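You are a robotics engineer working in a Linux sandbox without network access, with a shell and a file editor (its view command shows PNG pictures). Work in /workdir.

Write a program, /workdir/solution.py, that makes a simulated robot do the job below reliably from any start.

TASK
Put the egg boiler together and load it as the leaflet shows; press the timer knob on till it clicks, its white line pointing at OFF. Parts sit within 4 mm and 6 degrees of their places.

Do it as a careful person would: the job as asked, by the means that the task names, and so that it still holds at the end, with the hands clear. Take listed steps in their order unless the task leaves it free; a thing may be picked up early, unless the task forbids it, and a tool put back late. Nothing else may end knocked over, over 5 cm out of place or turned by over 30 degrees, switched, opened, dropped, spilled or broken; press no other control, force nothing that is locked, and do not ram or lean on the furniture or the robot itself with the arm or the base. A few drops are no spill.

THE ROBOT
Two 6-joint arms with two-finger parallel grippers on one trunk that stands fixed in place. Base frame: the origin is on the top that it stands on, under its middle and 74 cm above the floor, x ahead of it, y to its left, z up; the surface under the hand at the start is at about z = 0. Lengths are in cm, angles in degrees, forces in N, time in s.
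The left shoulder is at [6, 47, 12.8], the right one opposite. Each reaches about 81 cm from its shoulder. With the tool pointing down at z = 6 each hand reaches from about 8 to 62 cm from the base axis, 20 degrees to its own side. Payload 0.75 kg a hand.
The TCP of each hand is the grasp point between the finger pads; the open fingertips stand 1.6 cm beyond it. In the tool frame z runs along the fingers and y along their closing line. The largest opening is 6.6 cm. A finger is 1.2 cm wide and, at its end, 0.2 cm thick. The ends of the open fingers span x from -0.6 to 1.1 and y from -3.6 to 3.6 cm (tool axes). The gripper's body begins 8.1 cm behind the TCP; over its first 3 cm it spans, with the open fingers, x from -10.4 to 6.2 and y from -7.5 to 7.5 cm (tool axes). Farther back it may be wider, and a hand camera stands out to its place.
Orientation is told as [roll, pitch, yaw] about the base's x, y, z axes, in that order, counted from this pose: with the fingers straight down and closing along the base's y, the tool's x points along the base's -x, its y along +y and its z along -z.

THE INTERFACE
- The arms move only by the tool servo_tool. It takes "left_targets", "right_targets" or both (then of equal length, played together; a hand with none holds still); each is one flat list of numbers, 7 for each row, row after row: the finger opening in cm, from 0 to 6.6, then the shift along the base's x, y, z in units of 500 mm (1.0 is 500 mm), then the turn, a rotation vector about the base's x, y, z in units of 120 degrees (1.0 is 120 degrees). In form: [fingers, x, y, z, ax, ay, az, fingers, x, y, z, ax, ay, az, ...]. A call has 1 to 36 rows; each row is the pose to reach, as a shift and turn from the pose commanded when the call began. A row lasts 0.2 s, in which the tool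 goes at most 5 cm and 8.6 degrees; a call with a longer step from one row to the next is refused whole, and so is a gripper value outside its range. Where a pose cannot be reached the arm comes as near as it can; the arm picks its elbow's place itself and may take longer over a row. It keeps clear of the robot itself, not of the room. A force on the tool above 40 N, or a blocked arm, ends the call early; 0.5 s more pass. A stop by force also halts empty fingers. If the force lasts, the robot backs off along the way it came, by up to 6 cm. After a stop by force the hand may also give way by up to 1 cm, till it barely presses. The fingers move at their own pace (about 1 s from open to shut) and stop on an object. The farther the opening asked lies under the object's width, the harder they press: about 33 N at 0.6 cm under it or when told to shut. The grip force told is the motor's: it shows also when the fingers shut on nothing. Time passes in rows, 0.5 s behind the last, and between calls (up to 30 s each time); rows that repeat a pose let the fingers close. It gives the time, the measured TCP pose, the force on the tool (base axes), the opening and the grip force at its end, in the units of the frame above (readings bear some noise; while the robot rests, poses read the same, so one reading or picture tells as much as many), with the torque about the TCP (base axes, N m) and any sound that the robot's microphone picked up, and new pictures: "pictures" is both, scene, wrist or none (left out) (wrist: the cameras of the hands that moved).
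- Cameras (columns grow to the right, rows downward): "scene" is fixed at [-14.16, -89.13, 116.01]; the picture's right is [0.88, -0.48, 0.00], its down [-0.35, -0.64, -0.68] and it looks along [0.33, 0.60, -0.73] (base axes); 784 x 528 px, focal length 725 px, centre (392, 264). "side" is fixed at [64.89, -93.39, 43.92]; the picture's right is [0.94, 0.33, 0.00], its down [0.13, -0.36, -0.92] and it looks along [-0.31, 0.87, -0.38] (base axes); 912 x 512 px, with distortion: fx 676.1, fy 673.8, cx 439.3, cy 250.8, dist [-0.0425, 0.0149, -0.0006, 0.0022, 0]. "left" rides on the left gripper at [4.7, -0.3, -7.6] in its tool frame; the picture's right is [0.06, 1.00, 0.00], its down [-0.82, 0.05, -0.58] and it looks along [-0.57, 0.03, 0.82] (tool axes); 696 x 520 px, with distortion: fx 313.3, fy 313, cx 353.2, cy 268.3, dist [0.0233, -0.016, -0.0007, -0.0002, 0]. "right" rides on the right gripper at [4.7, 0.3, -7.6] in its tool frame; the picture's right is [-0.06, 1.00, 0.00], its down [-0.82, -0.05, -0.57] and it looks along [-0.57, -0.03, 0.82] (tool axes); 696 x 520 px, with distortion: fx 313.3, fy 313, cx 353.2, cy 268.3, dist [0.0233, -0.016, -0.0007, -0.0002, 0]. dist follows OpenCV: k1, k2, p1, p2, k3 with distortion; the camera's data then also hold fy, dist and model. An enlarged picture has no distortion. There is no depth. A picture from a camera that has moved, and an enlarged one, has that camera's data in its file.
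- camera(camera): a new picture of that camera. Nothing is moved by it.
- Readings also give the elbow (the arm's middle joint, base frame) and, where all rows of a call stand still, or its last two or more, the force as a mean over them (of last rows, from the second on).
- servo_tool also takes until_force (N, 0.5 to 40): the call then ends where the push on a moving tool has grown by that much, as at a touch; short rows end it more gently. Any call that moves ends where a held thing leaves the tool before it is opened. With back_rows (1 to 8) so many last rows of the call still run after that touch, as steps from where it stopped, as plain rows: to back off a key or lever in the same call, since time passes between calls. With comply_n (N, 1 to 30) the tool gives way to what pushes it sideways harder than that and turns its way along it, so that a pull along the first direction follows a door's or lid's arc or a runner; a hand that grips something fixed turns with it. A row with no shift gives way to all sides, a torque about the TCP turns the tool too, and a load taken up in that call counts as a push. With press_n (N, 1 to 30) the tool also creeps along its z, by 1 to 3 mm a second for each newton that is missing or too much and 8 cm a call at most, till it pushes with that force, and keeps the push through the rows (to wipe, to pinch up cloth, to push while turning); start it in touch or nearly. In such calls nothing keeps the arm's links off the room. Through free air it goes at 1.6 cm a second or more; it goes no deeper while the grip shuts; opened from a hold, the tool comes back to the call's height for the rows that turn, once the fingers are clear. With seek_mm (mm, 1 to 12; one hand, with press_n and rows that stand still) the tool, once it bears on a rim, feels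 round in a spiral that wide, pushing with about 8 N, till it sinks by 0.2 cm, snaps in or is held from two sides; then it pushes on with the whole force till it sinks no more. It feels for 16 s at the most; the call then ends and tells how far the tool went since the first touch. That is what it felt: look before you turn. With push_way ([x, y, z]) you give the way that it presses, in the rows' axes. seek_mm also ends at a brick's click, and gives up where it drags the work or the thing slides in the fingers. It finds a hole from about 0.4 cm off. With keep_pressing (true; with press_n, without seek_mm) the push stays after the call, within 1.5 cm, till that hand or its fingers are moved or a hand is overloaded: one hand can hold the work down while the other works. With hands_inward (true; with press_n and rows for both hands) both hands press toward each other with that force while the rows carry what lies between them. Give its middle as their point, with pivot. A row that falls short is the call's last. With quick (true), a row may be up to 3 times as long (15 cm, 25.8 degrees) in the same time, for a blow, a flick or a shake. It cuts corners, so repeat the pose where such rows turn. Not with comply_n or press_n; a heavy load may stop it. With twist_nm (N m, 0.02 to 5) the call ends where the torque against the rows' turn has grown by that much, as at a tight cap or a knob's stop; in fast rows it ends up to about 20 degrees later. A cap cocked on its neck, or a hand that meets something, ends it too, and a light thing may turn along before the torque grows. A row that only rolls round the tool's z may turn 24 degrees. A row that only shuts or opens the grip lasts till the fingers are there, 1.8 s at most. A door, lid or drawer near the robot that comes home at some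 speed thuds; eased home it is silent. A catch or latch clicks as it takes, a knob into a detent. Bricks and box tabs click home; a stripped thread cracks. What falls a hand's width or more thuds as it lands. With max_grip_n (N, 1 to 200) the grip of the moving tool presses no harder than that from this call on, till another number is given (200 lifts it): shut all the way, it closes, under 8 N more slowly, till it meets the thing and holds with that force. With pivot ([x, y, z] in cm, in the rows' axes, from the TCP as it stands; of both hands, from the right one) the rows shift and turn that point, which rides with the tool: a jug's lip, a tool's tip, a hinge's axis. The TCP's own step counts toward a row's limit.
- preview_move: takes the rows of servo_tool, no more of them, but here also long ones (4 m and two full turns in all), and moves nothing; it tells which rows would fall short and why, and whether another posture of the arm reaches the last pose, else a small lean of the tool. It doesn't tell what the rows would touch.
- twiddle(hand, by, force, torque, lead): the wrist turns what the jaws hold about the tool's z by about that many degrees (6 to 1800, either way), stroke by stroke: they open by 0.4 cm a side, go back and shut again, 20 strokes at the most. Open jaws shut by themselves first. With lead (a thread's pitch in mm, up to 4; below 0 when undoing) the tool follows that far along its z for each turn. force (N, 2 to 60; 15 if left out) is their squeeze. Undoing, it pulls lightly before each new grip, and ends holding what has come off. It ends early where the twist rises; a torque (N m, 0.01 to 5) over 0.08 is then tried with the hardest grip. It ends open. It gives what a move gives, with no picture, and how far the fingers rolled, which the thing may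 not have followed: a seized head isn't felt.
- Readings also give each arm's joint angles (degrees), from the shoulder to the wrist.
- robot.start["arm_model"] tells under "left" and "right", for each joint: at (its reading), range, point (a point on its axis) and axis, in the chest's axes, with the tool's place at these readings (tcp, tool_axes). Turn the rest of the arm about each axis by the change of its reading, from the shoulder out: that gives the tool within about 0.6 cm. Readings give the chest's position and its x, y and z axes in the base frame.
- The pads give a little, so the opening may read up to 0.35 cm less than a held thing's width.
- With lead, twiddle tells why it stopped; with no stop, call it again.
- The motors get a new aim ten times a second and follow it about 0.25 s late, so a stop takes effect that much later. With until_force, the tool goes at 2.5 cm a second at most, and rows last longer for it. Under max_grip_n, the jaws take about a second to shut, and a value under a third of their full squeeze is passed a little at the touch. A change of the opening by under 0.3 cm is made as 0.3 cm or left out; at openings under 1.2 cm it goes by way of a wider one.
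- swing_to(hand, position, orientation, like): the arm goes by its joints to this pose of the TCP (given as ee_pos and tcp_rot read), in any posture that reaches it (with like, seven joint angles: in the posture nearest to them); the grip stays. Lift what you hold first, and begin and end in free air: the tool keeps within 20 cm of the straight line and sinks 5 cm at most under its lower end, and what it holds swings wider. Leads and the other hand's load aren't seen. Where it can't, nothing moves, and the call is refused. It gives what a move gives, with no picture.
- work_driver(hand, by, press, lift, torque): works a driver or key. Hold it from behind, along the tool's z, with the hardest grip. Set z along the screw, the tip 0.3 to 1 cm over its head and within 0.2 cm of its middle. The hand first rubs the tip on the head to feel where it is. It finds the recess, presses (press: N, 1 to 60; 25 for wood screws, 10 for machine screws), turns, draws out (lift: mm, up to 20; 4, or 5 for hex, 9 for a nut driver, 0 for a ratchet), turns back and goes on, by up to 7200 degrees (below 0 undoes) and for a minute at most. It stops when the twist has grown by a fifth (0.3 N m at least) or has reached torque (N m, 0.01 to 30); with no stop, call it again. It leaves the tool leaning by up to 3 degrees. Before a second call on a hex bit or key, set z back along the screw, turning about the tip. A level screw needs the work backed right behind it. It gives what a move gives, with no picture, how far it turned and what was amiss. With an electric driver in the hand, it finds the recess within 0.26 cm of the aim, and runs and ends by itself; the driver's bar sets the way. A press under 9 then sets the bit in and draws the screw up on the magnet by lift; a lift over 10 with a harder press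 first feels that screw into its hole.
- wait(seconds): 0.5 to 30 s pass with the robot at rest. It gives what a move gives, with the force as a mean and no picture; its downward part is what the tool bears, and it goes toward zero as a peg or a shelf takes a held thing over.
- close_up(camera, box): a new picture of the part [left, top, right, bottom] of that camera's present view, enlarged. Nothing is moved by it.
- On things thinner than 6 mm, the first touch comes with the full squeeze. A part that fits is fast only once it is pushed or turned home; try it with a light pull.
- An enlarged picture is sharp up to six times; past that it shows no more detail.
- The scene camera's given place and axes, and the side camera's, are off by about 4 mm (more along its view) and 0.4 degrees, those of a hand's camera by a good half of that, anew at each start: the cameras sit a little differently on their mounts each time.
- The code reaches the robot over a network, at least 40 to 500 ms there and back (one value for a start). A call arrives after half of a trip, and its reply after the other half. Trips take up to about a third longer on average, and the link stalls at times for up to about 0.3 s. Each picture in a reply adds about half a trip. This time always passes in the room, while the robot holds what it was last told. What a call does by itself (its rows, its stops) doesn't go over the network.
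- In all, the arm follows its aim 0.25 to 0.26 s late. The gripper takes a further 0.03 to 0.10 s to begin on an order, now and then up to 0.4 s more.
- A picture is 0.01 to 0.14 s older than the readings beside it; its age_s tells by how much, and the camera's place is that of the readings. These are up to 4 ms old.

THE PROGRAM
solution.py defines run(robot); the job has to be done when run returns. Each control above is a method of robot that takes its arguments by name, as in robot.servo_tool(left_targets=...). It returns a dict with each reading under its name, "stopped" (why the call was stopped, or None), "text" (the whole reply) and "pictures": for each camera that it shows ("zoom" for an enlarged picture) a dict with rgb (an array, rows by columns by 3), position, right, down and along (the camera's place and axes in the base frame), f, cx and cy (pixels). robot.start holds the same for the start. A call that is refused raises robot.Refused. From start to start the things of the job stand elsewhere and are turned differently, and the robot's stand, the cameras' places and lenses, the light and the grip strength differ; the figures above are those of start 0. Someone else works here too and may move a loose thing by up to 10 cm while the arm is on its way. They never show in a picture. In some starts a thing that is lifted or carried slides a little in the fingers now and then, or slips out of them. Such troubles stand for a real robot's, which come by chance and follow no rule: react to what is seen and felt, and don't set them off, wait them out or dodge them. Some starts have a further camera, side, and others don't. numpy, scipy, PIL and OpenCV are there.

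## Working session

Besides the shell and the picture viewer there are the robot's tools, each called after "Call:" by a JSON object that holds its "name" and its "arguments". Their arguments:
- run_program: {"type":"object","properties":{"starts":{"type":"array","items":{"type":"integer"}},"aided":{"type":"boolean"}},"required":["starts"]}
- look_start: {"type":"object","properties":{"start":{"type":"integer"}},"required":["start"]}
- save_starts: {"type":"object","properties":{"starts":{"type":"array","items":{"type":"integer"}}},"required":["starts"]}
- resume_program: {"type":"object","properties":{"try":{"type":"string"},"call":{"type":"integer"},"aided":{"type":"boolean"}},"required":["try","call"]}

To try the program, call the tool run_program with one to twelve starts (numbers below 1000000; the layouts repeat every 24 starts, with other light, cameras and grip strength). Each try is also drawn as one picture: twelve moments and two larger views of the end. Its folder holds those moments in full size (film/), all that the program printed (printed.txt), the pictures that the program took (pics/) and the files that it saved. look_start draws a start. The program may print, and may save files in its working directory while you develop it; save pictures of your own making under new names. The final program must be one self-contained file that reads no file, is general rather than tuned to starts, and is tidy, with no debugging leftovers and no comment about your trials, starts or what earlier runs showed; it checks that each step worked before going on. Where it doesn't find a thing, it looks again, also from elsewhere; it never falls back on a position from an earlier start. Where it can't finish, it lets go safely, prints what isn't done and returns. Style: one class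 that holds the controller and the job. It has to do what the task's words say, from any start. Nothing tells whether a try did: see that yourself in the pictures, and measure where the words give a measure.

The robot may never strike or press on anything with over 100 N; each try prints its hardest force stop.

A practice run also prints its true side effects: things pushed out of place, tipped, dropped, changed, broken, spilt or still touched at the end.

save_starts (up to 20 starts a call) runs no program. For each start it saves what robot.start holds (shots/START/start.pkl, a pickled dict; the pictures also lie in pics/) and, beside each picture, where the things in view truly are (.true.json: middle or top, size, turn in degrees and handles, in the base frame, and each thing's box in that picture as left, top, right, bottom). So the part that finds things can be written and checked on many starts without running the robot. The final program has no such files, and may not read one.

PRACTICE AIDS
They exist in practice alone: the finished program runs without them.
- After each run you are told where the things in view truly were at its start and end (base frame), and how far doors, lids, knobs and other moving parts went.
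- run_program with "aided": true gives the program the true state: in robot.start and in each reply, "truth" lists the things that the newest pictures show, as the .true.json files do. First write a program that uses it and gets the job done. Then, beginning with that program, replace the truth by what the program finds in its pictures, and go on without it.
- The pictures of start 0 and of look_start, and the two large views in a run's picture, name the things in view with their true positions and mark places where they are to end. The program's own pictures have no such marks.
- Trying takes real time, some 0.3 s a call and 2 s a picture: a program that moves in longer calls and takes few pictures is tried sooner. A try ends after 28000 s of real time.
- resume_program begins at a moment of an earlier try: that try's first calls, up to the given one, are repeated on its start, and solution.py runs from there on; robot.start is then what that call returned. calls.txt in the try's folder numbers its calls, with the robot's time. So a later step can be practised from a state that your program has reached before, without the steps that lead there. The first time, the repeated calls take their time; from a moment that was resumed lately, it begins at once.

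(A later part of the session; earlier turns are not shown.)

```bash
cd /workdir && cat dev.py && cat ov.py t9.py && sed -n '/DROP cup 2/,$p' runs/036_start97/printed.txt | cut -c1-200 | head -150
```

```text
import sys, os, pickle, time, traceback
sys.path.insert(0,'/workdir')
from core import *
import core
np.set_printoptions(suppress=True,precision=2,linewidth=170)
NAMES={'egg boiler base':'base','water dish':'dish','red egg rack':'egg rack','white cup rack':'cup rack','poaching cup':'cup','timer knob':'knob','steam ring':'ring','boiler lid':'lid','white egg':'egg'}
def truth_mid(t):
    return np.array(t['centre'],float)
class Rec:
    """records replies (pictures by index) so that a run can be replayed offline"""
    def __init__(s,robot): s._r=robot; s.start=robot.start; s.Refused=robot.Refused; s.calls=[]; s.nz=0; s.truth=robot.start.get('truth'); s.t={}; s.alltruth={}
    def __getattr__(s,k):
        f=getattr(s._r,k)
        def g(**kw):
            t=time.time(); r=f(**kw); s.t[k]=s.t.get(k,0)+time.time()-t
            d={a:b for a,b in r.items() if a!='pictures'}; d['pictures']={a:{x:y for x,y in p.items() if x!='rgb'} for a,p in r.get('pictures',{}).items()}
            if 'zoom' in d['pictures']: d['nz']=s.nz; s.nz+=1
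            if r.get('truth'): s.truth=r['truth']; s.alltruth.update({(t['name'],tuple(np.round(t['centre']))):t for t in s.truth})
            s.calls.append((k,kw,d)); return r
        return g
class Dev(EggBoilerJob):
    depth=0; fits=None; keep=True
    def __init__(s,robot):
        s.fits=[]; super().__init__(robot)
    def log(s,*a): print('[%d z%d]'%(len(s.robot.calls)+getattr(s.robot,'base',0),s.robot.nz-1),*a)
    def state(s): return dict(more=dict(begun=dict(s.begun),done=set(s.done)),snap=s.snapshot(),joints=dict(s.joints),reading={k:v for k,v in s.reading.items() if k not in('pictures','text','arm_model')})
    def err(s,name):
        if not s.robot.truth or name not in s.local or name in HANDS: return ''
        m=s.middle(name); c=[t for t in s.robot.truth if NAMES.get(t['name'])==kind_of(name)]
        if not c: return 'no truth'
        t=min(c,key=lambda t:norm(truth_mid(t)-m)); T=s.pose(name); tilt=np.degrees(np.arccos(np.clip(T[2,2],-1,1)))
        if name=='cup rack': m=moved(T,np.array([[0,0,2.3]]))[0]
        if name=='knob': m=moved(T,np.array([[0,0,.9]]))[0]
        if name=='base': m=moved(T,np.array([[2.5,0,3.9]]))[0]
        if kind_of(name)=='cup': m=moved(T,np.array([[0,0,1.4]]))[0]
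        o='err %s tilt %.1f/%s'%(m-truth_mid(t),tilt,t['tilt']); n=SHAPES[kind_of(name)]['turns']
        if n: p=360/n; o+=' yaw %.1f'%((np.degrees(np.arctan2(T[1,0],T[0,0]))-(t['yaw']-90)+p/2)%p-p/2)
        return o
    def picture(s,*a,**k):
        v=super().picture(*a,**k)
        if v: v['nz']=s.robot.nz-1
        return v
    def fit(s,view,name,*a,**k):
        r=super().fit(view,name,*a,**k); s.sup=r; s.sups=getattr(s,"sups",[])+[None if r is None else round(float(r),2)]
        return r
    def rec(s,op,view,name,pre,res,**k):
        if s.keep:
            pre['snap']=pre['snap'][:3]+({k:v.astype(np.float32) for k,v in pre['snap'][3].items()},pre['snap'][4])
            s.fits.append(dict(op=op,view={a:b for a,b in view.items() if a not in('image',)},name=name,pre=pre,post=s.snapshot()[:3],res=res,sups=s.sups,truth=s.robot.truth,**k))
    def track(s,view,name):
        pre=s.state(); s.sups=[]; r=super().track(view,name)
        if r is not None: s.log('track',view['frame'][:5]+str(view['nz']),name,bool(r),s.sups,s.err(name)); s.rec('track',view,name,pre,r)
        return r
    def find(s,view,name,*a,**k):
        pre=s.state(); s.sups=[]; r=super().find(view,name,*a,**k)
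        if r or s.sups and max(x or 0 for x in s.sups)>.3: s.log('find',view['frame'][:5]+str(view['nz']),name,r,s.sups,s.err(name))
        s.rec('find',view,name,pre,r,args=a)
        return r
    def find_fingers(s,hand):
        T=s.local[hand+' camera']; r=super().find_fingers(hand); D=s.local[hand+' camera']
        s.log('fingers',hand,r,round(s.sup,2),D[:3,3]-T[:3,3],np.degrees(turn_of(D@inv(T)))); return r
    def rel(s,name,ref='base'):
        D=inv(s.pose(ref))@s.pose(name); return '%s in %s %s turn %s'%(name,ref,D[:3,3],np.degrees(turn_of(D)) if SHAPES[kind_of(name)]['turns'] else D[:2,2]*57.3)
    def follow(s,hand,path,*a,**k):
        r=super().follow(hand,path,*a,**k); extra=[l for l in s.reading['text'].split('\n') if l and not l.startswith(('left_','right_','chest','clock','truth','left j','right j','stops so far'))]
        if not r or extra: s.log('FOLLOW',r,extra)
        return r
    def glide(s,hand,T,*a,**k):
        s.misses=[]; r=super().glide(hand,T,*a,**k); D=T@inv(s.pose(hand))
        s.log('glide',a,np.array([m for m,p in zip(s.misses,[None]+s.misses) if m!=p]),'left',(T-s.pose(hand))[:3,3],np.degrees(turn_of(D)),'F',s.reading[hand+'_force']); return r
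    def miss(s,hand,T):
        r=super().miss(hand,T); s.misses=getattr(s,'misses',[])+[r]; return r
    def travel(s,hand,T,*a,**k):
        t=s.reading['clock']; t0=time.process_time(); r=super().travel(hand,T,*a,**k); s.log('travel',hand,T[:3,3],'q',np.degrees(s.joints[hand]).round(),'miss',(T-s.pose(hand))[:3,3],'%.1fs cpu %.1f'%(s.reading['clock']-t,time.process_time()-t0)); return r
    def fingers(s,hand,*a,**k):
        r=super().fingers(hand,*a,**k); s.log('fingers',a,r,s.reading[hand+'_finger_force']); return r
    def route(s,name):
        r=super().route(name); A=s.pose(name)@r[1]; s.grasp=r[1]; s.log('ROUTE',name,r[0],'z',A[:3,2],'y',A[:3,1],'stop' if r[2] is not None else '',s.middle(name)); return r
    def righting(s,name):
        r=super().righting(name); A=s.pose(name)@r[1]; s.grasp=r[1]; s.log('RIGHTING',name,r[0],'lean %.0f'%np.degrees(lean_of(s.pose(name))),'z',A[:3,2],'to',(r[2]@r[1])[:3,2],r[2][:3,3],'from',s.middle(name)); return r
    def look(s,camera,*names,**k):
        r=super().look(camera,*names,**k); n=names[-1]
        if n in s.local and s.parent[n] in HANDS:
            D=s.local[n]@s.grasp; s.log('  in hand: shift',D[:3,3],'turn',np.degrees(turn_of(D)),'|',s.rel(n))
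        elif n in s.local and s.parent[n]: s.log('  placed:',s.rel(n))
        return r
    def survey(s):
        super().survey()
        for n in PARTS:
            if n not in s.local: s.log('MISSING',n)
    def watch(s,like,*names):
        r=super().watch(like,*names)
        for n in names:
            if s.parent[n] in HANDS:
                D=s.local[n]@s.grasp; s.log('  in hand: shift',D[:3,3],'turn',np.degrees(turn_of(D)),'|',s.rel(n),s.true(n))
            else: s.log('  placed:',s.rel(n),'misfit %.2f'%s.misfit(n),s.true(n))
        return r
    def true(s,n):
        t=s.robot.truth
        if not t: return ''
        s.base_t=next((x for x in t if x['name']=='egg boiler base'),getattr(s,'base_t',None)); c=[x for x in t if NAMES.get(x['name'])==kind_of(n)]
        if not c or not s.base_t: return ''
        x=min(c,key=lambda x:norm(truth_mid(x)-s.middle(n))); B=rigid(s.base_t['centre'])@about(2,(s.base_t['yaw']-90)*DEG)@rigid((-2.5,0,-3.9))
        return 'TRUE %s tilt %s yaw %s'%(moved(inv(B),truth_mid(x)[None])[0],x['tilt'],(x['yaw']-s.base_t['yaw']+180)%360-180)
    def locate(s,name): s.log('LOCATE',name); return super().locate(name)
    def guard(s,f,*a):
        try: return f(*a)
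        except Exception as e:
            if type(e) is not RuntimeError: print('Error',traceback.format_exc())
            raise
    def move(s,name): s.log('MOVE',name); return s.guard(super().move,name)
    def recover(s,name): s.log('RECOVER',name); return s.guard(super().recover,name)
    def assemble(s): return s.guard(super().assemble)
    def press(s,hand,T,force):
        q=s.joints[hand].copy(); super().press(hand,T,force); s.log('PRESS',force,s.clicked,s.reading[hand+'_force'],np.degrees(s.joints[hand]-q),'z',T[:3,2],s.true('knob'))
    def press_home(s): s.log('HOME'); return s.guard(super().press_home)
    def install(s,name):
        d={k:v for k,v in s.__dict__.items() if k not in('robot','fits')}; d['reading']={k:v for k,v in s.reading.items() if k!='pictures'}
        n=len(s.robot.calls)+s.robot.base
        if CK: pickle.dump(d,open('ck_%d.pkl'%n,'wb'))
        s.log('INSTALL',name,'call',n,'clock',s.reading['clock']); r=super().install(name)
        for m in s.known():
            if kind_of(m)==name: s.log('DONE',s.rel(m),'misfit %.2f'%s.misfit(m),s.true(m))
CK=True
def go(robot,cls=Dev,main=None,resume=None):
    rec=Rec(robot); t=time.time(); rec.base=0
    if resume:
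        import glob
        d='/workdir/runs/'+resume[0]; job=cls.__new__(cls); job.__dict__.update(pickle.load(open(d+'/ck_%d.pkl'%resume[1],'rb'))); job.robot=rec; job.fits=[]; job.__dict__.setdefault('tries',Counter()); rec.base=resume[1]
        rec.start=pickle.load(open(d+'/rec.pkl','rb'))['start']; job.note(robot.start) if 'left_ee_pos' in robot.start else 0
        main=main or cls.run; job.survey=lambda:job.__dict__.pop("survey")
    else: job=cls(rec)
    try: (main or cls.run)(job)
    except Exception: traceback.print_exc(file=sys.stdout)
    print('offsets',{h:np.degrees(job.offset[h]) for h in HANDS})
    st=rec.start
    pickle.dump(dict(start=st,calls=rec.calls,fits=job.fits,end=job.state()),open('rec.pkl','wb'))
    print('real %.0f s'%(time.time()-t),{k:round(v) for k,v in rec.t.items()})
    print(' '*2000)

class Dropper(Dev):
    """recovery test: opens the fingers at a random row of a carry"""
    CHANCE={'knob':.5,'dish':.5,'egg rack':.5,'egg':0,'ring':.6,'cup rack':.6,'cup':.4,'lid':.8}
    def place(s,name,hand,stop):
        if not hasattr(s,'dropped'): s.dropped=set(); s.rng=np.random.default_rng(int(os.getcwd().split('start')[-1].split('_')[0]))
        s.armed=name not in s.dropped and s.rng.random()<s.CHANCE[kind_of(name)]; s.dropped.add(name)
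        try: return super().place(name,hand,stop)
        finally: s.armed=False
    def travel(s,hand,T,pace=4):
        name=s.held(hand)
        if not (getattr(s,'armed',False) and name): return super().travel(hand,T,pace)
        s.armed=False; path=s.paced(hand,s.way(hand,T),pace); k=int(s.rng.integers(2,min(len(path),33))); real=s.robot
        class Cut:
            def __getattr__(_,a): return getattr(real,a)
            def servo_tool(_,**kw):
                rows=np.reshape(kw[hand+'_targets'],(-1,7)); rows[k-1:,0]=min(GRIPS[kind_of(name)].width+1.3,6.6); return real.servo_tool(**{hand+'_targets':rows.ravel().tolist()})
        s.robot=Cut()
        try: s.follow(hand,path[:k+2],0)
        finally: s.robot=real
        at=s.middle(name); s.robot.wait(seconds=1.5); s.robot.camera(camera='scene')
        c=[t for t in s.robot.truth or [] if NAMES.get(t['name'])==kind_of(name)]; t=min(c,key=lambda t:norm(truth_mid(t)[:2]-at[:2])) if c else None
        s.log('DROP',name,'row %d/%d'%(k,len(path)),'from',at,'landed',t and (t['centre'],'tilt',t['tilt']),'base',s.pose('base')[:2,3])
        raise Setback('dropped')
    def install(s,name):
        return super().install(name)

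class KnobDropper(Dropper):
    """recovery test for the first two parts only"""
    CHANCE={'knob':1,'dish':0}
    def assemble(s):
        s.install('knob'); s.install('dish')

class Tipper(Dev):
    """recovery test: tips a part over on purpose, then lets the job find it and stand it up"""
    NAMES=('knob','cup 1','cup 2')
    def show(s,name,at):
        s.robot.wait(seconds=1.5); s.robot.camera(camera='scene')
        c=[t for t in s.robot.truth or [] if NAMES.get(t['name'])==kind_of(name)]; t=min(c,key=lambda t:norm(truth_mid(t)[:2]-at[:2])) if c else None
        return t and (t['centre'],'tilt',t['tilt'])
    def tip(s,name):
        rng=s.rng; want=rng.choice([95,150]); s.tried=[]
        def route(name):
            T=s.pose(name); s.gaps={}
            spots=s.footing(name)[None] if name!='knob' else s.forecourt(name)
            for lean in np.arange(want,80,-10):
                for h in (.4,2,4,7):
                    turns=about(2,np.arange(0,360,20)*DEG)@about(1,lean*DEG)@about(2,-np.arctan2(T[1,0],T[0,0])*0)
                    stops=resting(name,turns,spots[:1,None]+(0,0,h)).reshape(-1,4,4)
                    for _,hand,k,grasp in s.plans(name,T,stops,limit=9):
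                        s.grasp=grasp; s.log('TIP',name,lean,h); return hand,grasp,stops[k]
            raise Setback('no way to tip')
        s.route=route
        try: hand,grasp,stop=s.approach(name)
        finally: del s.route
        s.pick(name,hand,grasp); s.source=stop@inv(s.local[name]),0; s.put_back(hand)
        s.log('TIPPED',name,s.show(name,stop[:3,3]))
    def assemble(s):
        s.rng=np.random.default_rng(int(os.getcwd().split('start')[-1].split('_')[0]))
        for name in s.NAMES:
            try: s.tip(name)
            except Setback as e: s.log('TIPFAIL',e); s.put_back(s.hand); continue
            s.tried=[]; troubled=True
            for k in range(9):
                try:
                    if troubled: s.put_back(s.hand); s.locate(name); s.log('FOUND',name,'lean %.0f'%np.degrees(lean_of(s.pose(name))),s.middle(name),'true',s.show(name,s.middle(name))); troubled=False
                    if not tipped(name,s.pose(name)):
                        s.approach(name)
                        if not tipped(name,s.pose(name)): break
                    s.move(name); s.log('MOVED',name,'lean %.0f'%np.degrees(lean_of(s.pose(name))),s.middle(name),'true',s.show(name,s.middle(name)))
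                except Setback as e: s.log('SETBACK',e); troubled=True
            s.log('RESULT',name,k,name in s.local and s.show(name,s.middle(name)))
    def place(s,name,hand,stop): s.put_back(hand)
    def review(s,name,hand): pass
    def route(s,name):
        if name=='knob': return super().route(name)
        T=s.pose(name); s.gaps={}; _,hand,k,grasp=next(s.plans(name,T,T[None])); s.grasp=grasp; return hand,grasp,None

class Dropper2(Dropper):
    CHANCE={'knob':.5,'dish':.3,'egg rack':.5,'egg':0,'ring':.6,'cup rack':.6,'cup':.9,'lid':0}
# ov.py cols run:start:nz[:name] ... overlays after the (last or named) fit; failed finds are replayed to show their best guess
from rep import *
ims=[];L=[];RS={}
for a in sys.argv[2:]:
    p=a.split(':'); d='runs/%03d_start%s'%(int(p[0]),p[1]); R=RS.setdefault(d,None) or Run(d); RS[d]=R
    raw=p[2].endswith('r'); pre=p[2].endswith('p'); nz=int(p[2].rstrip('pr')); fs=R.sel(nz,p[3] if len(p)>3 else None)
    if raw or not fs: ims.append(cv2.resize(R.rgb(nz),None,fx=2,fy=2,interpolation=cv2.INTER_CUBIC)); L.append(a); continue
    f=fs[0 if pre else -1]; j=R.set(f,post=not pre); v=R.view(f)
    if f['op']=='find' and not f['res'] and not pre:
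        j=R.set(f); j.enough=lambda n:-1; j.shown=lambda *a:1; EggBoilerJob.find(j,v,f['name'],*f['args']); del j.enough,j.shown
    ims.append(draw(j,v,R.rgb(nz),[p[3]] if len(p)>3 else None)); L.append('%s %s %s %s'%(a,f['view']['frame'][:5],f['res'],f['sups'][:4]))
save(ims,int(sys.argv[1]),labels=L,width=1800)
from rep import *
import time
ims=[];L=[]
for a in sys.argv[1:]:
    r,st,nz=a.split(':'); R=Run('runs/%03d_start%s'%(int(r),st)); nz=int(nz)
    for f in R.sel(nz,op='find')[:1]:
        j=R.set(f); j.sups=[]; v=R.view(f); t=time.time(); n=f['name']
        res=EggBoilerJob.find(j,v,n,*f.get('args',())); print(a,n,res,j.sups,j.err(n),'%.0fs'%(time.time()-t),flush=True)
        if res and not f.get('args'):
            spot=np.r_[j.middle(n)[:2],j.level(n) if j.parent[n] else 0]; j=R.set(f); j.sups=[]; res=EggBoilerJob.find(j,v,n,[spot]); print('    again',res,j.sups,j.err(n))
[431 z169] DROP cup 2 row 7/18 from [42.33 11.87 16.03] landed ([43.6, 15.4, 2.2], 'tilt', 0) base [39.69  0.36]
Trying again: dropped.
[431 z169] RECOVER cup 2
[432 z169] fingers (6.6,) 6.55 0.0
[433 z169] glide (1, 2) [2.46 0.17] left [-0.17  0.06 -0.04] [-0.26 -0.31  0.02] F [0.3, -1.5, -4.7]
[433 z169] LOCATE cup 2
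[434 z169] travel left [36.92 17.6  28.59] q [-43.  22.  52.  -2.  98.   2.] miss [ 0.05 -0.   -0.61] 2.2s cpu 0.0
[435 z170] find left 170 cup 2 True [0.92, 0.84, 0.75, 0.23, 0.25, 0.38, 0.26, 0.68, 0.5, 0.25, 0.48, 0.25, 0.29, 0.46, 0.32, 0.21, 0.35, 0.26, 0.15, 0.41, 0.3, 0.13, 0.29, 0.31] err [ 0.12  0.51 -0.3
[436 z171] find left 171 cup 2 True [0.91, 0.92, 0.35] err [ 0.16  0.42 -0.51] tilt 0.5/0
[437 z171] travel left [34.16  5.45 30.72] q [-56.  25.  48.  -2.  81.   2.] miss [ 0.12 -0.07 -0.52] 6.3s cpu 0.0
[438 z172] track left 172 base True [0.61] err [ 0.2   0.29 -0.01] tilt 0.2/0 yaw 0.7
[438 z172] track left 172 cup rack True [0.94] err [0.15 0.48 0.03] tilt 0.3/0 yaw -0.5
[438 z172] track left 172 cup 1 True [0.92] err [0.21 0.34 0.  ] tilt 0.6/0
[439 z173] track right173 base True [0.75] err [ 0.2   0.29 -0.02] tilt 0.2/0 yaw 0.7
[439 z173] track right173 cup rack True [0.68] err [0.14 0.46 0.02] tilt 0.3/0 yaw -0.5
[439 z173] track right173 cup 1 True [0.91] err [ 0.18  0.32 -0.01] tilt 0.6/0
[439 z173]   placed: cup 1 in base [-0.12  4.1  12.19] turn [0.61 0.18] misfit 0.28 TRUE [-0.17  4.05 13.6 ] tilt 0 yaw -41.0
[439 z173] MOVE cup 2
[439 z173] ROUTE cup 2 left z [ 0.08 -0.15 -0.99] y [ 0.87  0.5  -0.01]  [43.77 15.76  1.7 ]
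[440 z173] travel left [43.39 16.52  9.41] q [-37.  32.  75.  -7.  62.  26.] miss [-0.08  0.12 -0.52] 8.8s cpu 0.0
[441 z174] track left 174 cup 2 True [0.92] err [ 0.01  0.42 -0.29] tilt 0.3/0
[442 z174] glide (0.25,) [2.26 0.1 ] left [-0.08 -0.07 -0.  ] [ 0.41 -0.    0.32] F [0.5, -0.8, 3.9]
[443 z175] track left 175 cup 2 True [0.92] err [-0.    0.42 -0.24] tilt 0.6/0
[444 z175] glide () [1.5  0.05] left [0.02 0.01 0.08] [ 0.04 -0.01 -0.11] F [1.1, 1.1, 4.1]
[445 z175] fingers (0, 12) 5.42 10.1
[446 z175] glide (1,) [1.8  0.21] left [ 0.08 -0.07  0.27] [-0.17 -0.37 -0.1 ] F [0.0, 1.5, -6.1]
[447 z176] track left 176 cup 2 True [0.86] err [-0.03  0.48 -0.14] tilt 0.3/0
[447 z176]   in hand: shift [-0.16  0.02 -0.29] turn [ 0.29 -0.33  0.53] | cup 2 in base [ -3.67 -15.52   3.45] turn [-0.02 -0.02]
[448 z176] travel left [39.84  4.48 18.49] q [-52.  43.  41.  -1.  85.  -1.] miss [ 0.13  0.05 -0.01] 4.9s cpu 0.1
[449 z177] track left 177 base True [0.48, 0.05] err [ 0.2   0.3  -0.02] tilt 0.2/0 yaw 0.7
[449 z177] track left 177 cup rack True [0.93] err [0.09 0.47 0.02] tilt 0.3/0 yaw -0.3
[449 z177] track left 177 cup 2 True [0.78] err [ 0.09  0.41 -0.04] tilt 0.6/0
[450 z178] track right178 base True [0.49, 0.83] err [ 0.2   0.37 -0.02] tilt 0.2/0 yaw 0.7
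[450 z178] track right178 cup rack True [0.51, -0.07] err [0.15 0.51 0.02] tilt 0.3/0 yaw -0.5
[450 z178] track right178 cup 2 True [0.9] err [0.1  0.42 0.04] tilt 0.7/0
[450 z178]   in hand: shift [-0.15  0.01 -0.29] turn [ 0.01 -0.62  0.19] | cup 2 in base [ 0.03 -3.91 15.78] turn [ 0.59 -0.16] TRUE [-0.03 -3.94 17.1 ] tilt 0 yaw 7.0
[451 z178] glide (0.3, 1, 0.6) [0.77] left [0.05 0.21 0.22] [-0.18  0.14 -0.1 ] F [2.5, -6.3, 5.1]
[452 z179] track left 179 base True [0.48, 0.5] err [ 0.21  0.36 -0.02] tilt 0.2/0 yaw 0.7
[452 z179] track left 179 cup rack True [0.93] err [0.11 0.51 0.02] tilt 0.3/0 yaw -0.3
[452 z179] track left 179 cup 2 True [0.76] err [0.08 0.43 0.06] tilt 0.1/1
[453 z180] track right180 base True [0.82] err [ 0.2   0.36 -0.02] tilt 0.2/0 yaw 0.7
[453 z180] track right180 cup rack True [0.52, 0.3] err [0.15 0.51 0.02] tilt 0.3/0 yaw -0.4
[453 z180]   in hand: shift [-0.16  0.01 -0.28] turn [-0.06 -0.6   0.03] | cup 2 in base [-0.08 -3.95 14.32] turn [0.04 0.27] TRUE [-0.13 -3.95 15.6 ] tilt 1 yaw 7.0
[456 z180] glide (0.1, 5, 0.6) [0.49 0.26 0.13 0.06] left [ 0.01 -0.   -0.1 ] [ 0.06 -0.1   0.23] F [-9.0, 12.9, -4.4]
[457 z180] glide (0, 1, 0.6) [0.81] left [-0.06  0.05 -0.53] [0.09 0.19 0.33] F [8.6, -10.5, 3.4]
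[458 z181] track left 181 base True [0.46, 0.46] err [ 0.2   0.36 -0.02] tilt 0.2/0 yaw 0.7
[458 z181] track left 181 cup 2 True [0.88] err [0.07 0.44 0.01] tilt 0.3/1
[459 z182] track right182 base True [0.83] err [ 0.2   0.36 -0.02] tilt 0.2/0 yaw 0.7
[459 z182] track right182 cup rack True [0.83] err [0.15 0.51 0.02] tilt 0.3/0 yaw -0.5
[459 z182]   in hand: shift [-0.16  0.02 -0.28] turn [ 0.09 -0.42  0.07] | cup 2 in base [-0.14 -4.05 12.84] turn [-0.13 -0.04] TRUE [-0.23 -4.05 14.2 ] tilt 1 yaw 6.0
[460 z182] glide (0.3, 1, 0.6) [1.02] left [ 0.04 -0.14  0.49] [-0.14 -0.08 -0.21] F [2.7, -1.1, -4.7]
[461 z183] track left 183 base True [0.47, 0.47] err [ 0.2   0.36 -0.02] tilt 0.2/0 yaw 0.7
[461 z183] track left 183 cup 2 True [0.82] err [0.1  0.42 0.03] tilt 0.2/1
[462 z184] track right184 base True [0.83] err [ 0.2   0.36 -0.02] tilt 0.2/0 yaw 0.7
[462 z184] track right184 cup rack True [0.55, 0.23] err [0.15 0.5  0.02] tilt 0.3/0 yaw -0.5
[462 z184]   in hand: shift [-0.16  0.02 -0.28] turn [ 0.11 -0.37  0.13] | cup 2 in base [-0.07 -4.23 14.07] turn [-0.18  0.19] TRUE [-0.13 -4.15 15.5 ] tilt 1 yaw 7.0
[467 z184] glide (0.1, 5, 0.6) [0.35 0.21 0.1  0.19 0.3 ] left [ 0.01  0.02 -0.27] [0.12 0.05 0.06] F [-11.2, 13.6, -5.0]
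[468 z184] glide (0, 1, 0.6) [0.91] left [-0.07  0.1  -0.24] [0.28 0.19 0.04] F [1.3, -1.6, 4.3]
[469 z185] track left 185 base True [0.48, 0.49] err [ 0.19  0.36 -0.02] tilt 0.2/0 yaw 0.8
[469 z185] track left 185 cup 2 True [0.87] err [0.16 0.45 0.06] tilt 0.4/0
[470 z186] track right186 base True [0.84] err [ 0.19  0.36 -0.02] tilt 0.2/0 yaw 0.8
[470 z186]   in hand: shift [-0.16  0.02 -0.28] turn [ 0.16 -0.27  0.13] | cup 2 in base [-0.24 -3.95 12.59] turn [ 0.  -0.2] TRUE [-0.23 -3.95 13.9 ] tilt 0 yaw 7.0
[472 z186] glide (0.15, 2, 0.6) [0.27 0.23] left [-0.04  0.01 -0.2 ] [ 0.41  0.36 -0.18] F [8.9, -9.3, 2.4]
[473 z186] fingers (6.6,) 6.58 0.1
[474 z186] glide (1, 2) [2.47 0.44] left [ 0.27 -0.18  0.46] [-0.4  -0.59 -0.21] F [0.8, -0.8, -5.5]
[475 z186] travel left [34.65  8.19 31.53] q [-53.  25.  46.  -2.  88.   1.] miss [ 0.13 -0.09 -0.54] 2.4s cpu 0.0
[476 z187] track left 187 base True [0.51, 0.51] err [ 0.19  0.36 -0.02] tilt 0.2/0 yaw 0.8
[476 z187] track left 187 cup 1 True [0.93] err [ 0.1   0.43 -0.01] tilt 1.2/0
[476 z187] track left 187 cup 2 True [0.92] err [ 0.14  0.4  -0.17] tilt 1.0/0
[477 z188] track right188 base True [0.82] err [ 0.19  0.36 -0.02] tilt 0.2/0 yaw 0.8
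[477 z188] track right188 cup 1 True [0.91] err [ 0.12  0.43 -0.01] tilt 0.6/0
[477 z188] track right188 cup 2 True [0.9] err [ 0.11  0.44 -0.03] tilt 0.7/0
[477 z188]   placed: cup 1 in base [ 0.05  4.16 12.2 ] turn [0.64 0.23] misfit 0.27 TRUE [-0.07  4.16 13.6 ] tilt 0 yaw -40.0
[477 z188]   placed: cup 2 in base [ 0.3  -4.07 12.21] turn [0.33 0.84] misfit 0.88 TRUE [ 0.27 -4.04 13.6 ] tilt 0 yaw 81.0
[477 z188] MOVE cup 2
[477 z188] ROUTE cup 2 left z [ 0.03 -0.16 -0.99] y [0.99 0.17 0.01]  [39.41  4.54 13.57]
[478 z188] travel left [39.21  5.34 21.38] q [-50.  43.  35.  -7.  92.  31.] miss [ 0.06 -0.03 -0.34] 9.9s cpu 0.0
[479 z189] track left 189 cup 2 True [0.9] err [ 0.09  0.42 -0.08] tilt 0.3/0
[479 z189]   placed: cup 2 in base [ 0.32 -4.03 12.16] turn [ 0.22 -0.05]
[480 z189] glide (0.25,) [2.4 0.2] left [-0.04  0.07 -0.29] [0.6  0.29 0.18] F [11.8, -14.8, 4.0]
[481 z190] track left 190 cup 2 True [0.9] err [ 0.09  0.42 -0.05] tilt 0.7/0
[481 z190]   placed: cup 2 in base [ 0.32 -4.02 12.19] turn [ 0.07 -0.46]
[483 z190] glide () [1.66 0.28 0.09] left [0.01 0.06 0.1 ] [0.15 0.24 0.31] F [0.0, 1.8, 1.7]
[484 z190] fingers (0, 12) 5.48 10.0
[485 z190] glide (1,) [1.8  0.29] left [ 0.11 -0.1   0.39] [-0.24 -0.33 -0.24] F [-10.1, 13.4, -5.4]
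[486 z191] track left 191 cup 2 True [0.82] err [ 0.11  0.48 -0.1 ] tilt 0.7/0
[486 z191]   in hand: shift [-0.02  0.01 -0.17] turn [-0.59 -0.16 -1.71] | cup 2 in base [ 0.51 -4.07 14.83] turn [-0.02 -0.42]
[487 z191] travel left [39.84  4.44 18.73] q [-51.  44.  39.  -2.  87.   2.] miss [-0.06  0.09 -0.12] 3.3s cpu 0.0
[488 z192] track left 192 base True [0.53, 0.56] err [ 0.19  0.36 -0.02] tilt 0.2/0 yaw 0.8
[488 z192] track left 192 cup rack True [0.93] err [0.05 0.54 0.03] tilt 0.3/0 yaw -0.7
[488 z192] track left 192 cup 2 True [0.8] err [0.16 0.45 0.02] tilt 0.2/1
[489 z193] track right193 base True [0.78] err [ 0.19  0.36 -0.02] tilt 0.2/0 yaw 0.8
[489 z193] track right193 cup rack True [0.47, 0.54] err [0.04 0.53 0.03] tilt 0.3/0 yaw -0.7
[489 z193] track right193 cup 2 True [0.91] err [ 0.13  0.44 -0.01] tilt 0.2/1
[489 z193]   in hand: shift [-0.01  0.01 -0.16] turn [-0.95 -0.35 -2.43] | cup 2 in base [-0.12 -3.93 15.82] turn [0.17 0.14] TRUE [-0.13 -3.95 17.2 ] tilt 1 yaw 110.0
[490 z193] glide (0.3, 1, 0.6) [0.95] left [-0.14  0.16  0.16] [0.26 0.21 0.05] F [12.6, -14.5, 3.2]
[491 z194] track left 194 base True [0.63] err [ 0.19  0.36 -0.02] tilt 0.2/0 yaw 0.8
[491 z194] track left 194 cup rack True [0.93] err [0.02 0.53 0.03] tilt 0.3/0 yaw -0.5
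[491 z194] track left 194 cup 2 True [0.78] err [ 0.15  0.44 -0.05] tilt 0.5/1
[492 z195] track right195 base True [0.79] err [ 0.19  0.36 -0.02] tilt 0.2/0 yaw 0.8
[492 z195] track right195 cup rack True [0.56, 0.24] err [0.03 0.52 0.03] tilt 0.3/0 yaw -0.6
[492 z195] track right195 cup 2 True [0.91] err [ 0.14  0.44 -0.02] tilt 0.5/1
[492 z195]   in hand: shift [-0.01  0.01 -0.17] turn [-1.01 -0.29 -2.94] | cup 2 in base [ 0.27 -3.93 14.41] turn [ 0.13 -0.21] TRUE [ 0.27 -3.94 15.8 ] tilt 1 yaw 112.0
[495 z195] glide (0.1, 5, 0.6) [0.58 0.16 0.12 0.09] left [ 0.08  0.03 -0.06] [0.08 0.08 0.14] F [-8.2, 9.6, -5.1]
[496 z195] glide (0, 1, 0.6) [0.79] left [-0.05 -0.   -0.16] [-0.19  0.13  0.05] F [0.5, -1.7, 5.1]
[497 z196] track left 196 base True [0.57] err [ 0.18  0.36 -0.02] tilt 0.2/0 yaw 0.8
[497 z196] track left 196 cup 2 True [0.9] err [0.08 0.44 0.06] tilt 0.4/1
[498 z197] track right197 base True [0.79] err [ 0.18  0.36 -0.02] tilt 0.2/0 yaw 0.8
[498 z197]   in hand: shift [-0.02  0.02 -0.18] turn [-0.66 -0.02 -3.  ] | cup 2 in base [ 0.34 -4.15 12.49] turn [-0.38  0.2 ] TRUE [ 0.27 -4.14 13.8 ] tilt 1 yaw 111.0
[498 z197] glide (0.15, 2, 0.6) [0.14] left [-0.1  -0.   -0.19] [-0.18 -0.32  0.1 ] F [0.5, -1.7, 5.1]
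[499 z197] fingers (6.6,) 6.58 0.1
[500 z197] glide (1, 2) [2.46 0.25] left [-0.   -0.14  0.34] [-0.21 -0.17 -0.34] F [-0.6, -0.9, -5.4]
[501 z197] travel left [34.28  8.24 31.54] q [-54.  24.  46.  -2.  89.   2.] miss [-0.04 -0.17 -0.51] 2.4s cpu 0.0
[502 z198] track left 198 base True [0.54, 0.55] err [ 0.18  0.36 -0.02] tilt 0.2/0 yaw 0.8
[502 z198] track left 198 cup 1 True [0.93] err [ 0.1   0.4  -0.01] tilt 1.1/0
[502 z198] track left 198 cup 2 True [0.92] err [ 0.2   0.5  -0.16] tilt 0.7/0
[503 z199] track right199 base True [0.75] err [ 0.18  0.35 -0.02] tilt 0.2/0 yaw 0.8
[503 z199] track right199 cup 1 True [0.91] err [ 0.11  0.38 -0.01] tilt 0.6/0
[503 z199] track right199 cup 2 True [0.9] err [ 0.17  0.53 -0.03] tilt 0.6/0
[503 z199]   placed: cup 1 in base [ 0.05  4.1  12.2 ] turn [0.61 0.27] misfit 0.22 TRUE [-0.07  4.06 13.6 ] tilt 0 yaw -39.0
[503 z199]   placed: cup 2 in base [ 0.33 -4.27 12.2 ] turn [0.25 0.83] misfit 0.92 TRUE [ 0.37 -4.14 13.6 ] tilt 0 yaw 111.0
[503 z199] MOVE cup 2
[503 z199] ROUTE cup 2 left z [-0.02 -0.16 -0.99] y [-0.99  0.14 -0.  ]  [39.37  4.73 13.57]
[504 z199] travel left [39.56  6.21 21.22] q [ -48.   44.   34.   -9.   95. -130.] miss [0.03 0.09 0.39] 14.1s cpu 0.0
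[505 z200] track left 200 cup 2 True [0.93] err [ 0.13  0.52 -0.1 ] tilt 0.6/0
[505 z200]   placed: cup 2 in base [ 0.36 -4.23 12.13] turn [ 0.51 -0.06]
[506 z200] glide (0.25,) [1.99 0.06] left [-0.02  0.03  0.07] [-0.13  0.05 -0.09] F [13.4, -14.1, 3.7]
[507 z201] track left 201 cup 2 True [0.93] err [ 0.14  0.51 -0.08] tilt 0.7/0
[507 z201]   placed: cup 2 in base [ 0.35 -4.22 12.16] turn [ 0.62 -0.13]
[508 z201] glide () [1.47 0.07] left [-0.02 -0.01 -0.12] [ 0.22 -0.03  0.04] F [2.0, 0.2, 3.7]
[509 z201] fingers (0, 12) 5.45 9.8
[510 z201] glide (1,) [1.8  0.19] left [ 0.07 -0.11  0.19] [-0.23 -0.17  0.04] F [-10.8, 13.0, -5.8]
[511 z202] track left 202 cup 2 True [0.92] err [ 0.04  0.45 -0.05] tilt 0.3/0
[511 z202]   in hand: shift [ 0.09  0.01 -0.08] turn [-0.03 -0.69 -0.13] | cup 2 in base [ 0.55 -4.16 14.99] turn [0.34 0.38]
[512 z202] travel left [39.61  5.2  18.63] q [ -48.   45.   38.  -11.   89. -127.] miss [0.05 0.07 0.04] 2.1s cpu 0.0
[513 z203] track left 203 base True [0.49, 0.48] err [ 0.18  0.36 -0.02] tilt 0.2/0 yaw 0.8
[513 z203] track left 203 cup 2 True [0.92] err [ 0.02  0.39 -0.02] tilt 0.4/1
[514 z204] track right204 base True [0.8] err [ 0.18  0.35 -0.02] tilt 0.2/0 yaw 0.8
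[514 z204] track right204 cup rack True [0.52, 0.06] err [0.01 0.43 0.03] tilt 0.3/0 yaw -0.5
[514 z204] track right204 cup 2 True [0.83] err [0.09 0.37 0.03] tilt 1.2/1
[514 z204]   in hand: shift [ 0.08  0.02 -0.09] turn [ 0.7  -0.18  0.38] | cup 2 in base [ 0.19 -3.95 15.67] turn [ 0.64 -0.77] TRUE [ 0.17 -4.04 17.  ] tilt 1 yaw 110.0
[515 z204] glide (0.3, 1, 0.6) [0.7] left [-0.12 -0.02  0.14] [0.15 0.12 0.08] F [4.1, -3.2, 4.5]
[516 z205] track left 205 cup 2 True [0.93] err [ 0.09  0.43 -0.04] tilt 0.2/1
[517 z206] track right206 base True [0.78] err [ 0.18  0.35 -0.02] tilt 0.2/0 yaw 0.8
[517 z206] track right206 cup rack True [0.59, 0.11] err [0.01 0.43 0.03] tilt 0.3/0 yaw -0.5
[517 z206] track right206 cup 2 True [0.8] err [ 0.09  0.45 -0.02] tilt 0.6/1
[517 z206]   in hand: shift [ 0.09  0.01 -0.08] turn [ 0.04 -0.81  0.11] | cup 2 in base [ 0.22 -4.17 14.42] turn [-0.49  0.58] TRUE [ 0.17 -4.14 15.8 ] tilt 1 yaw 111.0
[518 z206] glide (0.1, 5, 0.6) [0.54 0.03] left [0.   0.   0.03] [-0.26 -0.31 -0.13] F [14.2, -14.9, 3.6]
[519 z206] glide (0, 1, 0.6) [0.73] left [ 0.04  0.09 -0.22] [0.19 0.01 0.08] F [10.2, -11.3, 2.6]
[520 z207] track left 207 cup 2 True [0.92] err [ 0.12  0.41 -0.02] tilt 0.7/1
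```

```bash
cd /workdir && sed -n '/^\[520 z207/,$p' runs/036_start97/printed.txt | grep -v travel | cut -c1-220 | head -70
```

```text
[520 z207] track left 207 cup 2 True [0.92] err [ 0.12  0.41 -0.02] tilt 0.7/1
[521 z208] track right208 base True [0.79] err [ 0.18  0.35 -0.02] tilt 0.2/0 yaw 0.8
[521 z208] track right208 cup 2 True [0.88] err [ 0.13  0.43 -0.  ] tilt 0.5/1
[521 z208]   in hand: shift [ 0.09  0.01 -0.08] turn [-0.1  -0.77  0.1 ] | cup 2 in base [ 0.37 -4.04 12.53] turn [-0.16 -0.2 ] TRUE [ 0.37 -4.04 13.9 ] tilt 1 yaw 111.0
[522 z208] glide (0.15, 2, 0.6) [0.17 0.09] left [0.09 0.02 0.04] [0.37 0.23 0.03] F [12.9, -13.6, 4.1]
[523 z208] fingers (6.6,) 6.61 0.0
[524 z208] glide (1, 2) [2.48 0.3 ] left [ 0.19 -0.2   0.18] [-0.46 -0.22  0.03] F [-1.0, -0.4, -5.3]
[526 z209] track left 209 base True [0.57] err [ 0.18  0.35 -0.02] tilt 0.2/0 yaw 0.8
[526 z209] track left 209 cup 1 True [0.92] err [ 0.16  0.48 -0.01] tilt 1.3/0
[526 z209] track left 209 cup 2 True [0.92] err [ 0.16  0.46 -0.17] tilt 1.0/0
[527 z210] track right210 base True [0.76] err [ 0.18  0.35 -0.02] tilt 0.2/0 yaw 0.8
[527 z210] track right210 cup 1 True [0.91] err [ 0.16  0.45 -0.01] tilt 0.6/0
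[527 z210] track right210 cup 2 True [0.74] err [ 0.14  0.46 -0.11] tilt 1.3/0
[527 z210]   placed: cup 1 in base [-0.01  4.13 12.19] turn [0.63 0.16] misfit 0.15 TRUE [-0.07  4.16 13.6 ] tilt 0 yaw -38.0
[527 z210]   placed: cup 2 in base [ 0.36 -4.05 12.13] turn [-0.02 -1.1 ] misfit 0.91 TRUE [ 0.37 -4.04 13.6 ] tilt 0 yaw 111.0
[527 z210] INSTALL cup rack call 527 clock 921.5
[527 z210] MOVE cup rack
[527 z210] ROUTE cup rack left z [ 0.26 -0.29 -0.92] y [ 0.73  0.68 -0.01]  [39.46  0.49 15.33]
[529 z211]   placed: cup rack in base [ 0.23  0.   13.05] turn [   0.3    -0.03 -176.92]
[529 z211] LOCATE cup rack
[531 z212] find left 212 cup rack True [0.64, None, None, 0.36, 0.36, 0.37, 0.21, 0.49, 0.25, 0.51, 0.0, 0.64, 0.34, 0.51, 0.46, 0.13, 0.16, 0.16, 0.23, 0.21, 0.26, 0.24, 0.12, 0.24] err [ 16.15 -38.26 -12.04] tilt 5.1/0
[534 z214] find left 214 cup rack False [0.45, 0.56, 0.45, 0.26, 0.29, 0.29, 0.18, 0.25, 0.39, 0.33, 0.46, 0.37, 0.42, 0.53, 0.4, 0.32, 0.28, 0.22, 0.16, 0.17, 0.13, 0.23, 0.29, 0.28] 
[536 z215] find left 215 cup rack True [0.48, 0.67, 0.67, 0.26, 0.22, 0.59, 0.65, None, None, 0.34, 0.23, 0.26, 0.11, 0.5, 0.51, 0.21, 0.21, 0.23, 0.23, 0.33, 0.2, 0.19, 0.17, 0.12] err [ 14.91 -38.51 -11.86] tilt 5.2/0 
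[537 z216] find left 216 cup rack True [0.23, 0.21, 0.67, 0.7, 0.66, 0.67] err [ 14.08 -36.4  -10.29] tilt 9.5/0 yaw 17.9
Trying again: no grasp brings the cup rack to its place.
[537 z216] RECOVER cup rack
[537 z216] LOCATE cup rack
[541 z218] find right218 cup rack False [0.31, 0.35, 0.26, 0.32, 0.22, 0.26, 0.28, 0.31, 0.32, 0.12, 0.01, 0.1] 
[543 z219] find right219 cup rack False [0.18, 0.17, 0.18, 0.17, 0.12, 0.22, 0.1, 0.55, 0.1, 0.26, 0.09, 0.07] 
[547 z220] track left 220 base True [0.75] err [ 0.18  0.35 -0.02] tilt 0.2/0 yaw 0.8
[547 z220] find left 220 cup rack False [None, 0.0, None, None, 0.5, 0.56, None, 0.53, 0.59, None, 0.0, None, 0.18, 0.38, 0.31, 0.37, 0.32, 0.36, 0.17, 0.26, 0.23, 0.2, 0.23, 0.26] 
[549 z221] find left 221 cup rack False [0.28, 0.26, 0.25, 0.29, 0.37, 0.29, 0.28, 0.26, 0.26, None, None, None, 0.25, 0.25, 0.14, 0.27, 0.28, 0.28, 0.51, 0.6, 0.69] 
[553 z223] find left 223 cup rack False [0.22, 0.26, 0.31, 0.26, 0.33, 0.31, 0.21, 0.25, 0.23, 0.3, 0.31, 0.32] 
[555 z224] find left 224 cup rack False [0.26, 0.26, 0.26, 0.29, 0.24, 0.21, None, None, None, 0.29, 0.21, 0.25, 0.49, 0.15, 0.6, 0.28, 0.48, 0.35] 
[557 z225] find left 225 cup rack False [0.41, 0.42, 0.36, 0.15, 0.35, 0.31, 0.19, 0.27, 0.3, 0.36, 0.47, 0.48, 0.42, 0.54, 0.55, None, 0.4, 0.0, 0.18, 0.25, 0.21, 0.42, 0.44, 0.37] 
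[560 z226] track right226 base True [0.74] err [ 0.18  0.35 -0.02] tilt 0.2/0 yaw 0.8
[560 z226] find right226 cup rack False [None, 0.0, None, None, None, None, None, 0.0, 0.0, None, None, None, 0.3, 0.22, 0.28, 0.24, 0.24, 0.38, 0.38, 0.42, 0.4, 0.17, 0.26, 0.25] 
[562 z227] find right227 cup rack False [0.28, 0.3, 0.3, 0.2, 0.27, 0.31, 0.53, None, None, 0.19, 0.28, 0.31, 0.31, 0.35, 0.33, 0.32, 0.31, 0.28, 0.68, 0.69, 0.62] 
[564 z228] find right228 cup rack False [0.34, 0.31, 0.28, 0.3, 0.31, 0.39, 0.26, 0.21, 0.26, 0.35, 0.25, 0.3] 
[566 z229] track right229 lid True [0.68] err [0.34 0.39 0.22] tilt 0.9/0
[566 z229] find right229 cup rack True [0.17, 0.22, 0.24, 0.19, 0.12, 0.1, 0.79, None, None, 0.08, 0.13, 0.08] err [ 12.39 -28.35 -11.52] tilt 17.4/0 yaw -0.5
[567 z230] find right230 cup rack False [0.73, 0.41, 0.43, 0.3, 0.55, 0.29] 
[569 z231] find right231 cup rack True [0.3, 0.26, 0.27, 0.26, 0.32, 0.21, None, None, None, 0.26, 0.78, 0.29, 0.57, 0.34, 0.62] err [ 18.42  -6.92 -12.8 ] tilt 36.5/0 yaw -46.5
[572 z233] find right233 cup rack False [0.23, 0.36, 0.33, 0.19, 0.27, 0.32, 0.28, 0.31, 0.16, 0.28, 0.24, 0.27, 0.19, 0.22, 0.29, 0.35, 0.64, 0.34, 0.23, 0.24, 0.22, 0.2, 0.34, 0.23] 
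[573 z233] MISSING cup rack
Trying again: the cup rack is nowhere to be seen.
[573 z233] RECOVER cup rack
[573 z233] LOCATE cup rack
[575 z234] track left 234 base True [0.73] err [ 0.18  0.35 -0.02] tilt 0.2/0 yaw 0.8
[575 z234] track left 234 lid True [0.54] err [0.34 0.4  0.22] tilt 0.9/0
[575 z234] find left 234 cup rack True [0.45, 0.32, 0.2, 0.56, 0.45, 0.5, 0.53, 0.27, 0.31, 0.44, 0.38, 0.31, None, 0.21, 0.22, 0.35, 0.42, 0.41, 0.18, 0.26, 0.29, 0.3, 0.1, 0.1] err [  2.24 -19.06 -11.99] tilt 11.9/0 ya
[576 z235] find left 235 cup rack False [0.43, 0.41, 0.22, 0.19, 0.25, 0.33] 
[578 z236] track left 236 base True [0.78] err [ 0.18  0.35 -0.02] tilt 0.2/0 yaw 0.8
[578 z236] track left 236 lid True [0.59] err [0.35 0.4  0.22] tilt 0.9/0
[578 z236] find left 236 cup rack False [0.41, 0.3, 0.38, 0.46, 0.33, 0.31, 0.29, 0.44, 0.51, 0.35, 0.47, 0.57, None, 0.22, 0.15, 0.52, 0.49, 0.51, 0.25, 0.21, 0.15, 0.19, 0.25, 0.27] 
[580 z237] find left 237 cup rack False [0.31, 0.32, 0.27, 0.26, 0.31, 0.29, 0.27, 0.25, 0.21, 0.24, 0.29, 0.3] 
[582 z238] track left 238 base True [0.79] err [ 0.16  0.34 -0.02] tilt 0.2/0 yaw 0.8
[582 z238] track left 238 lid True [0.64] err [0.36 0.41 0.19] tilt 0.9/0
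[582 z238] find left 238 cup rack False [0.47, 0.52, 0.39, 0.39, 0.41, 0.24, None, None, None, None, None, None, 0.43, 0.35, 0.3, 0.41, 0.49, 0.37, None, 0.26, 0.41, 0.32, 0.25, 0.19] 
[584 z239] track left 239 lid True [0.56] err [0.36 0.4  0.18] tilt 0.9/0
[584 z239] find left 239 cup rack False [0.37, None, 0.47, 0.27, 0.24, 0.26, 0.14, 0.27, 0.32, 0.25, 0.34, 0.29, 0.32, 0.35, 0.16, 0.29, 0.33, 0.36, None, 0.54, 0.45, 0.49, 0.44, 0.55] 
[586 z240] track left 240 lid True [0.66] err [0.36 0.41 0.18] tilt 0.9/0
[586 z240] find left 240 cup rack False [0.47, 0.39, 0.37, 0.41, 0.33, 0.5, 0.43, 0.44, 0.61, 0.28, 0.53, 0.49, 0.4, 0.24, 0.38, 0.33, 0.56, 0.46, None, 0.65, 0.0] 
[589 z241] track right241 base True [0.79] err [ 0.16  0.34 -0.02] tilt 0.2/0 yaw 0.8
[589 z241] find right241 cup rack False [0.32, 0.28, 0.25, 0.51, 0.25, 0.47, 0.22, 0.47, 0.3, 0.24, 0.12, 0.17, 0.19, 0.25, 0.24, None, 0.29, 0.13, 0.21, 0.34, 0.35, 0.18, 0.41, 0.2] 
[591 z242] track right242 base True [0.77] err [ 0.16  0.34 -0.02] tilt 0.2/0 yaw 0.8
[591 z242] track right242 lid True [0.79] err [0.39 0.37 0.16] tilt 0.8/0
[591 z242] find right242 cup rack False [0.35, 0.29, 0.26, 0.31, 0.45, 0.19, None, 0.0, None, 0.27, 0.17, 0.4, 0.43, 0.39, 0.41, 0.37, 0.22, 0.28, None, 0.22, 0.2, 0.27, 0.29, 0.32] 
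[593 z243] track right243 lid True [0.7] err [0.38 0.38 0.16] tilt 0.8/0
[593 z243] find right243 cup rack True [0.62, None, None, 0.3, 0.24, 0.46, 0.14, 0.13, 0.14, 0.22, 0.37, 0.41] err [ 18.74 -30.67 -12.3 ] tilt 3.0/0 yaw -2.7
```

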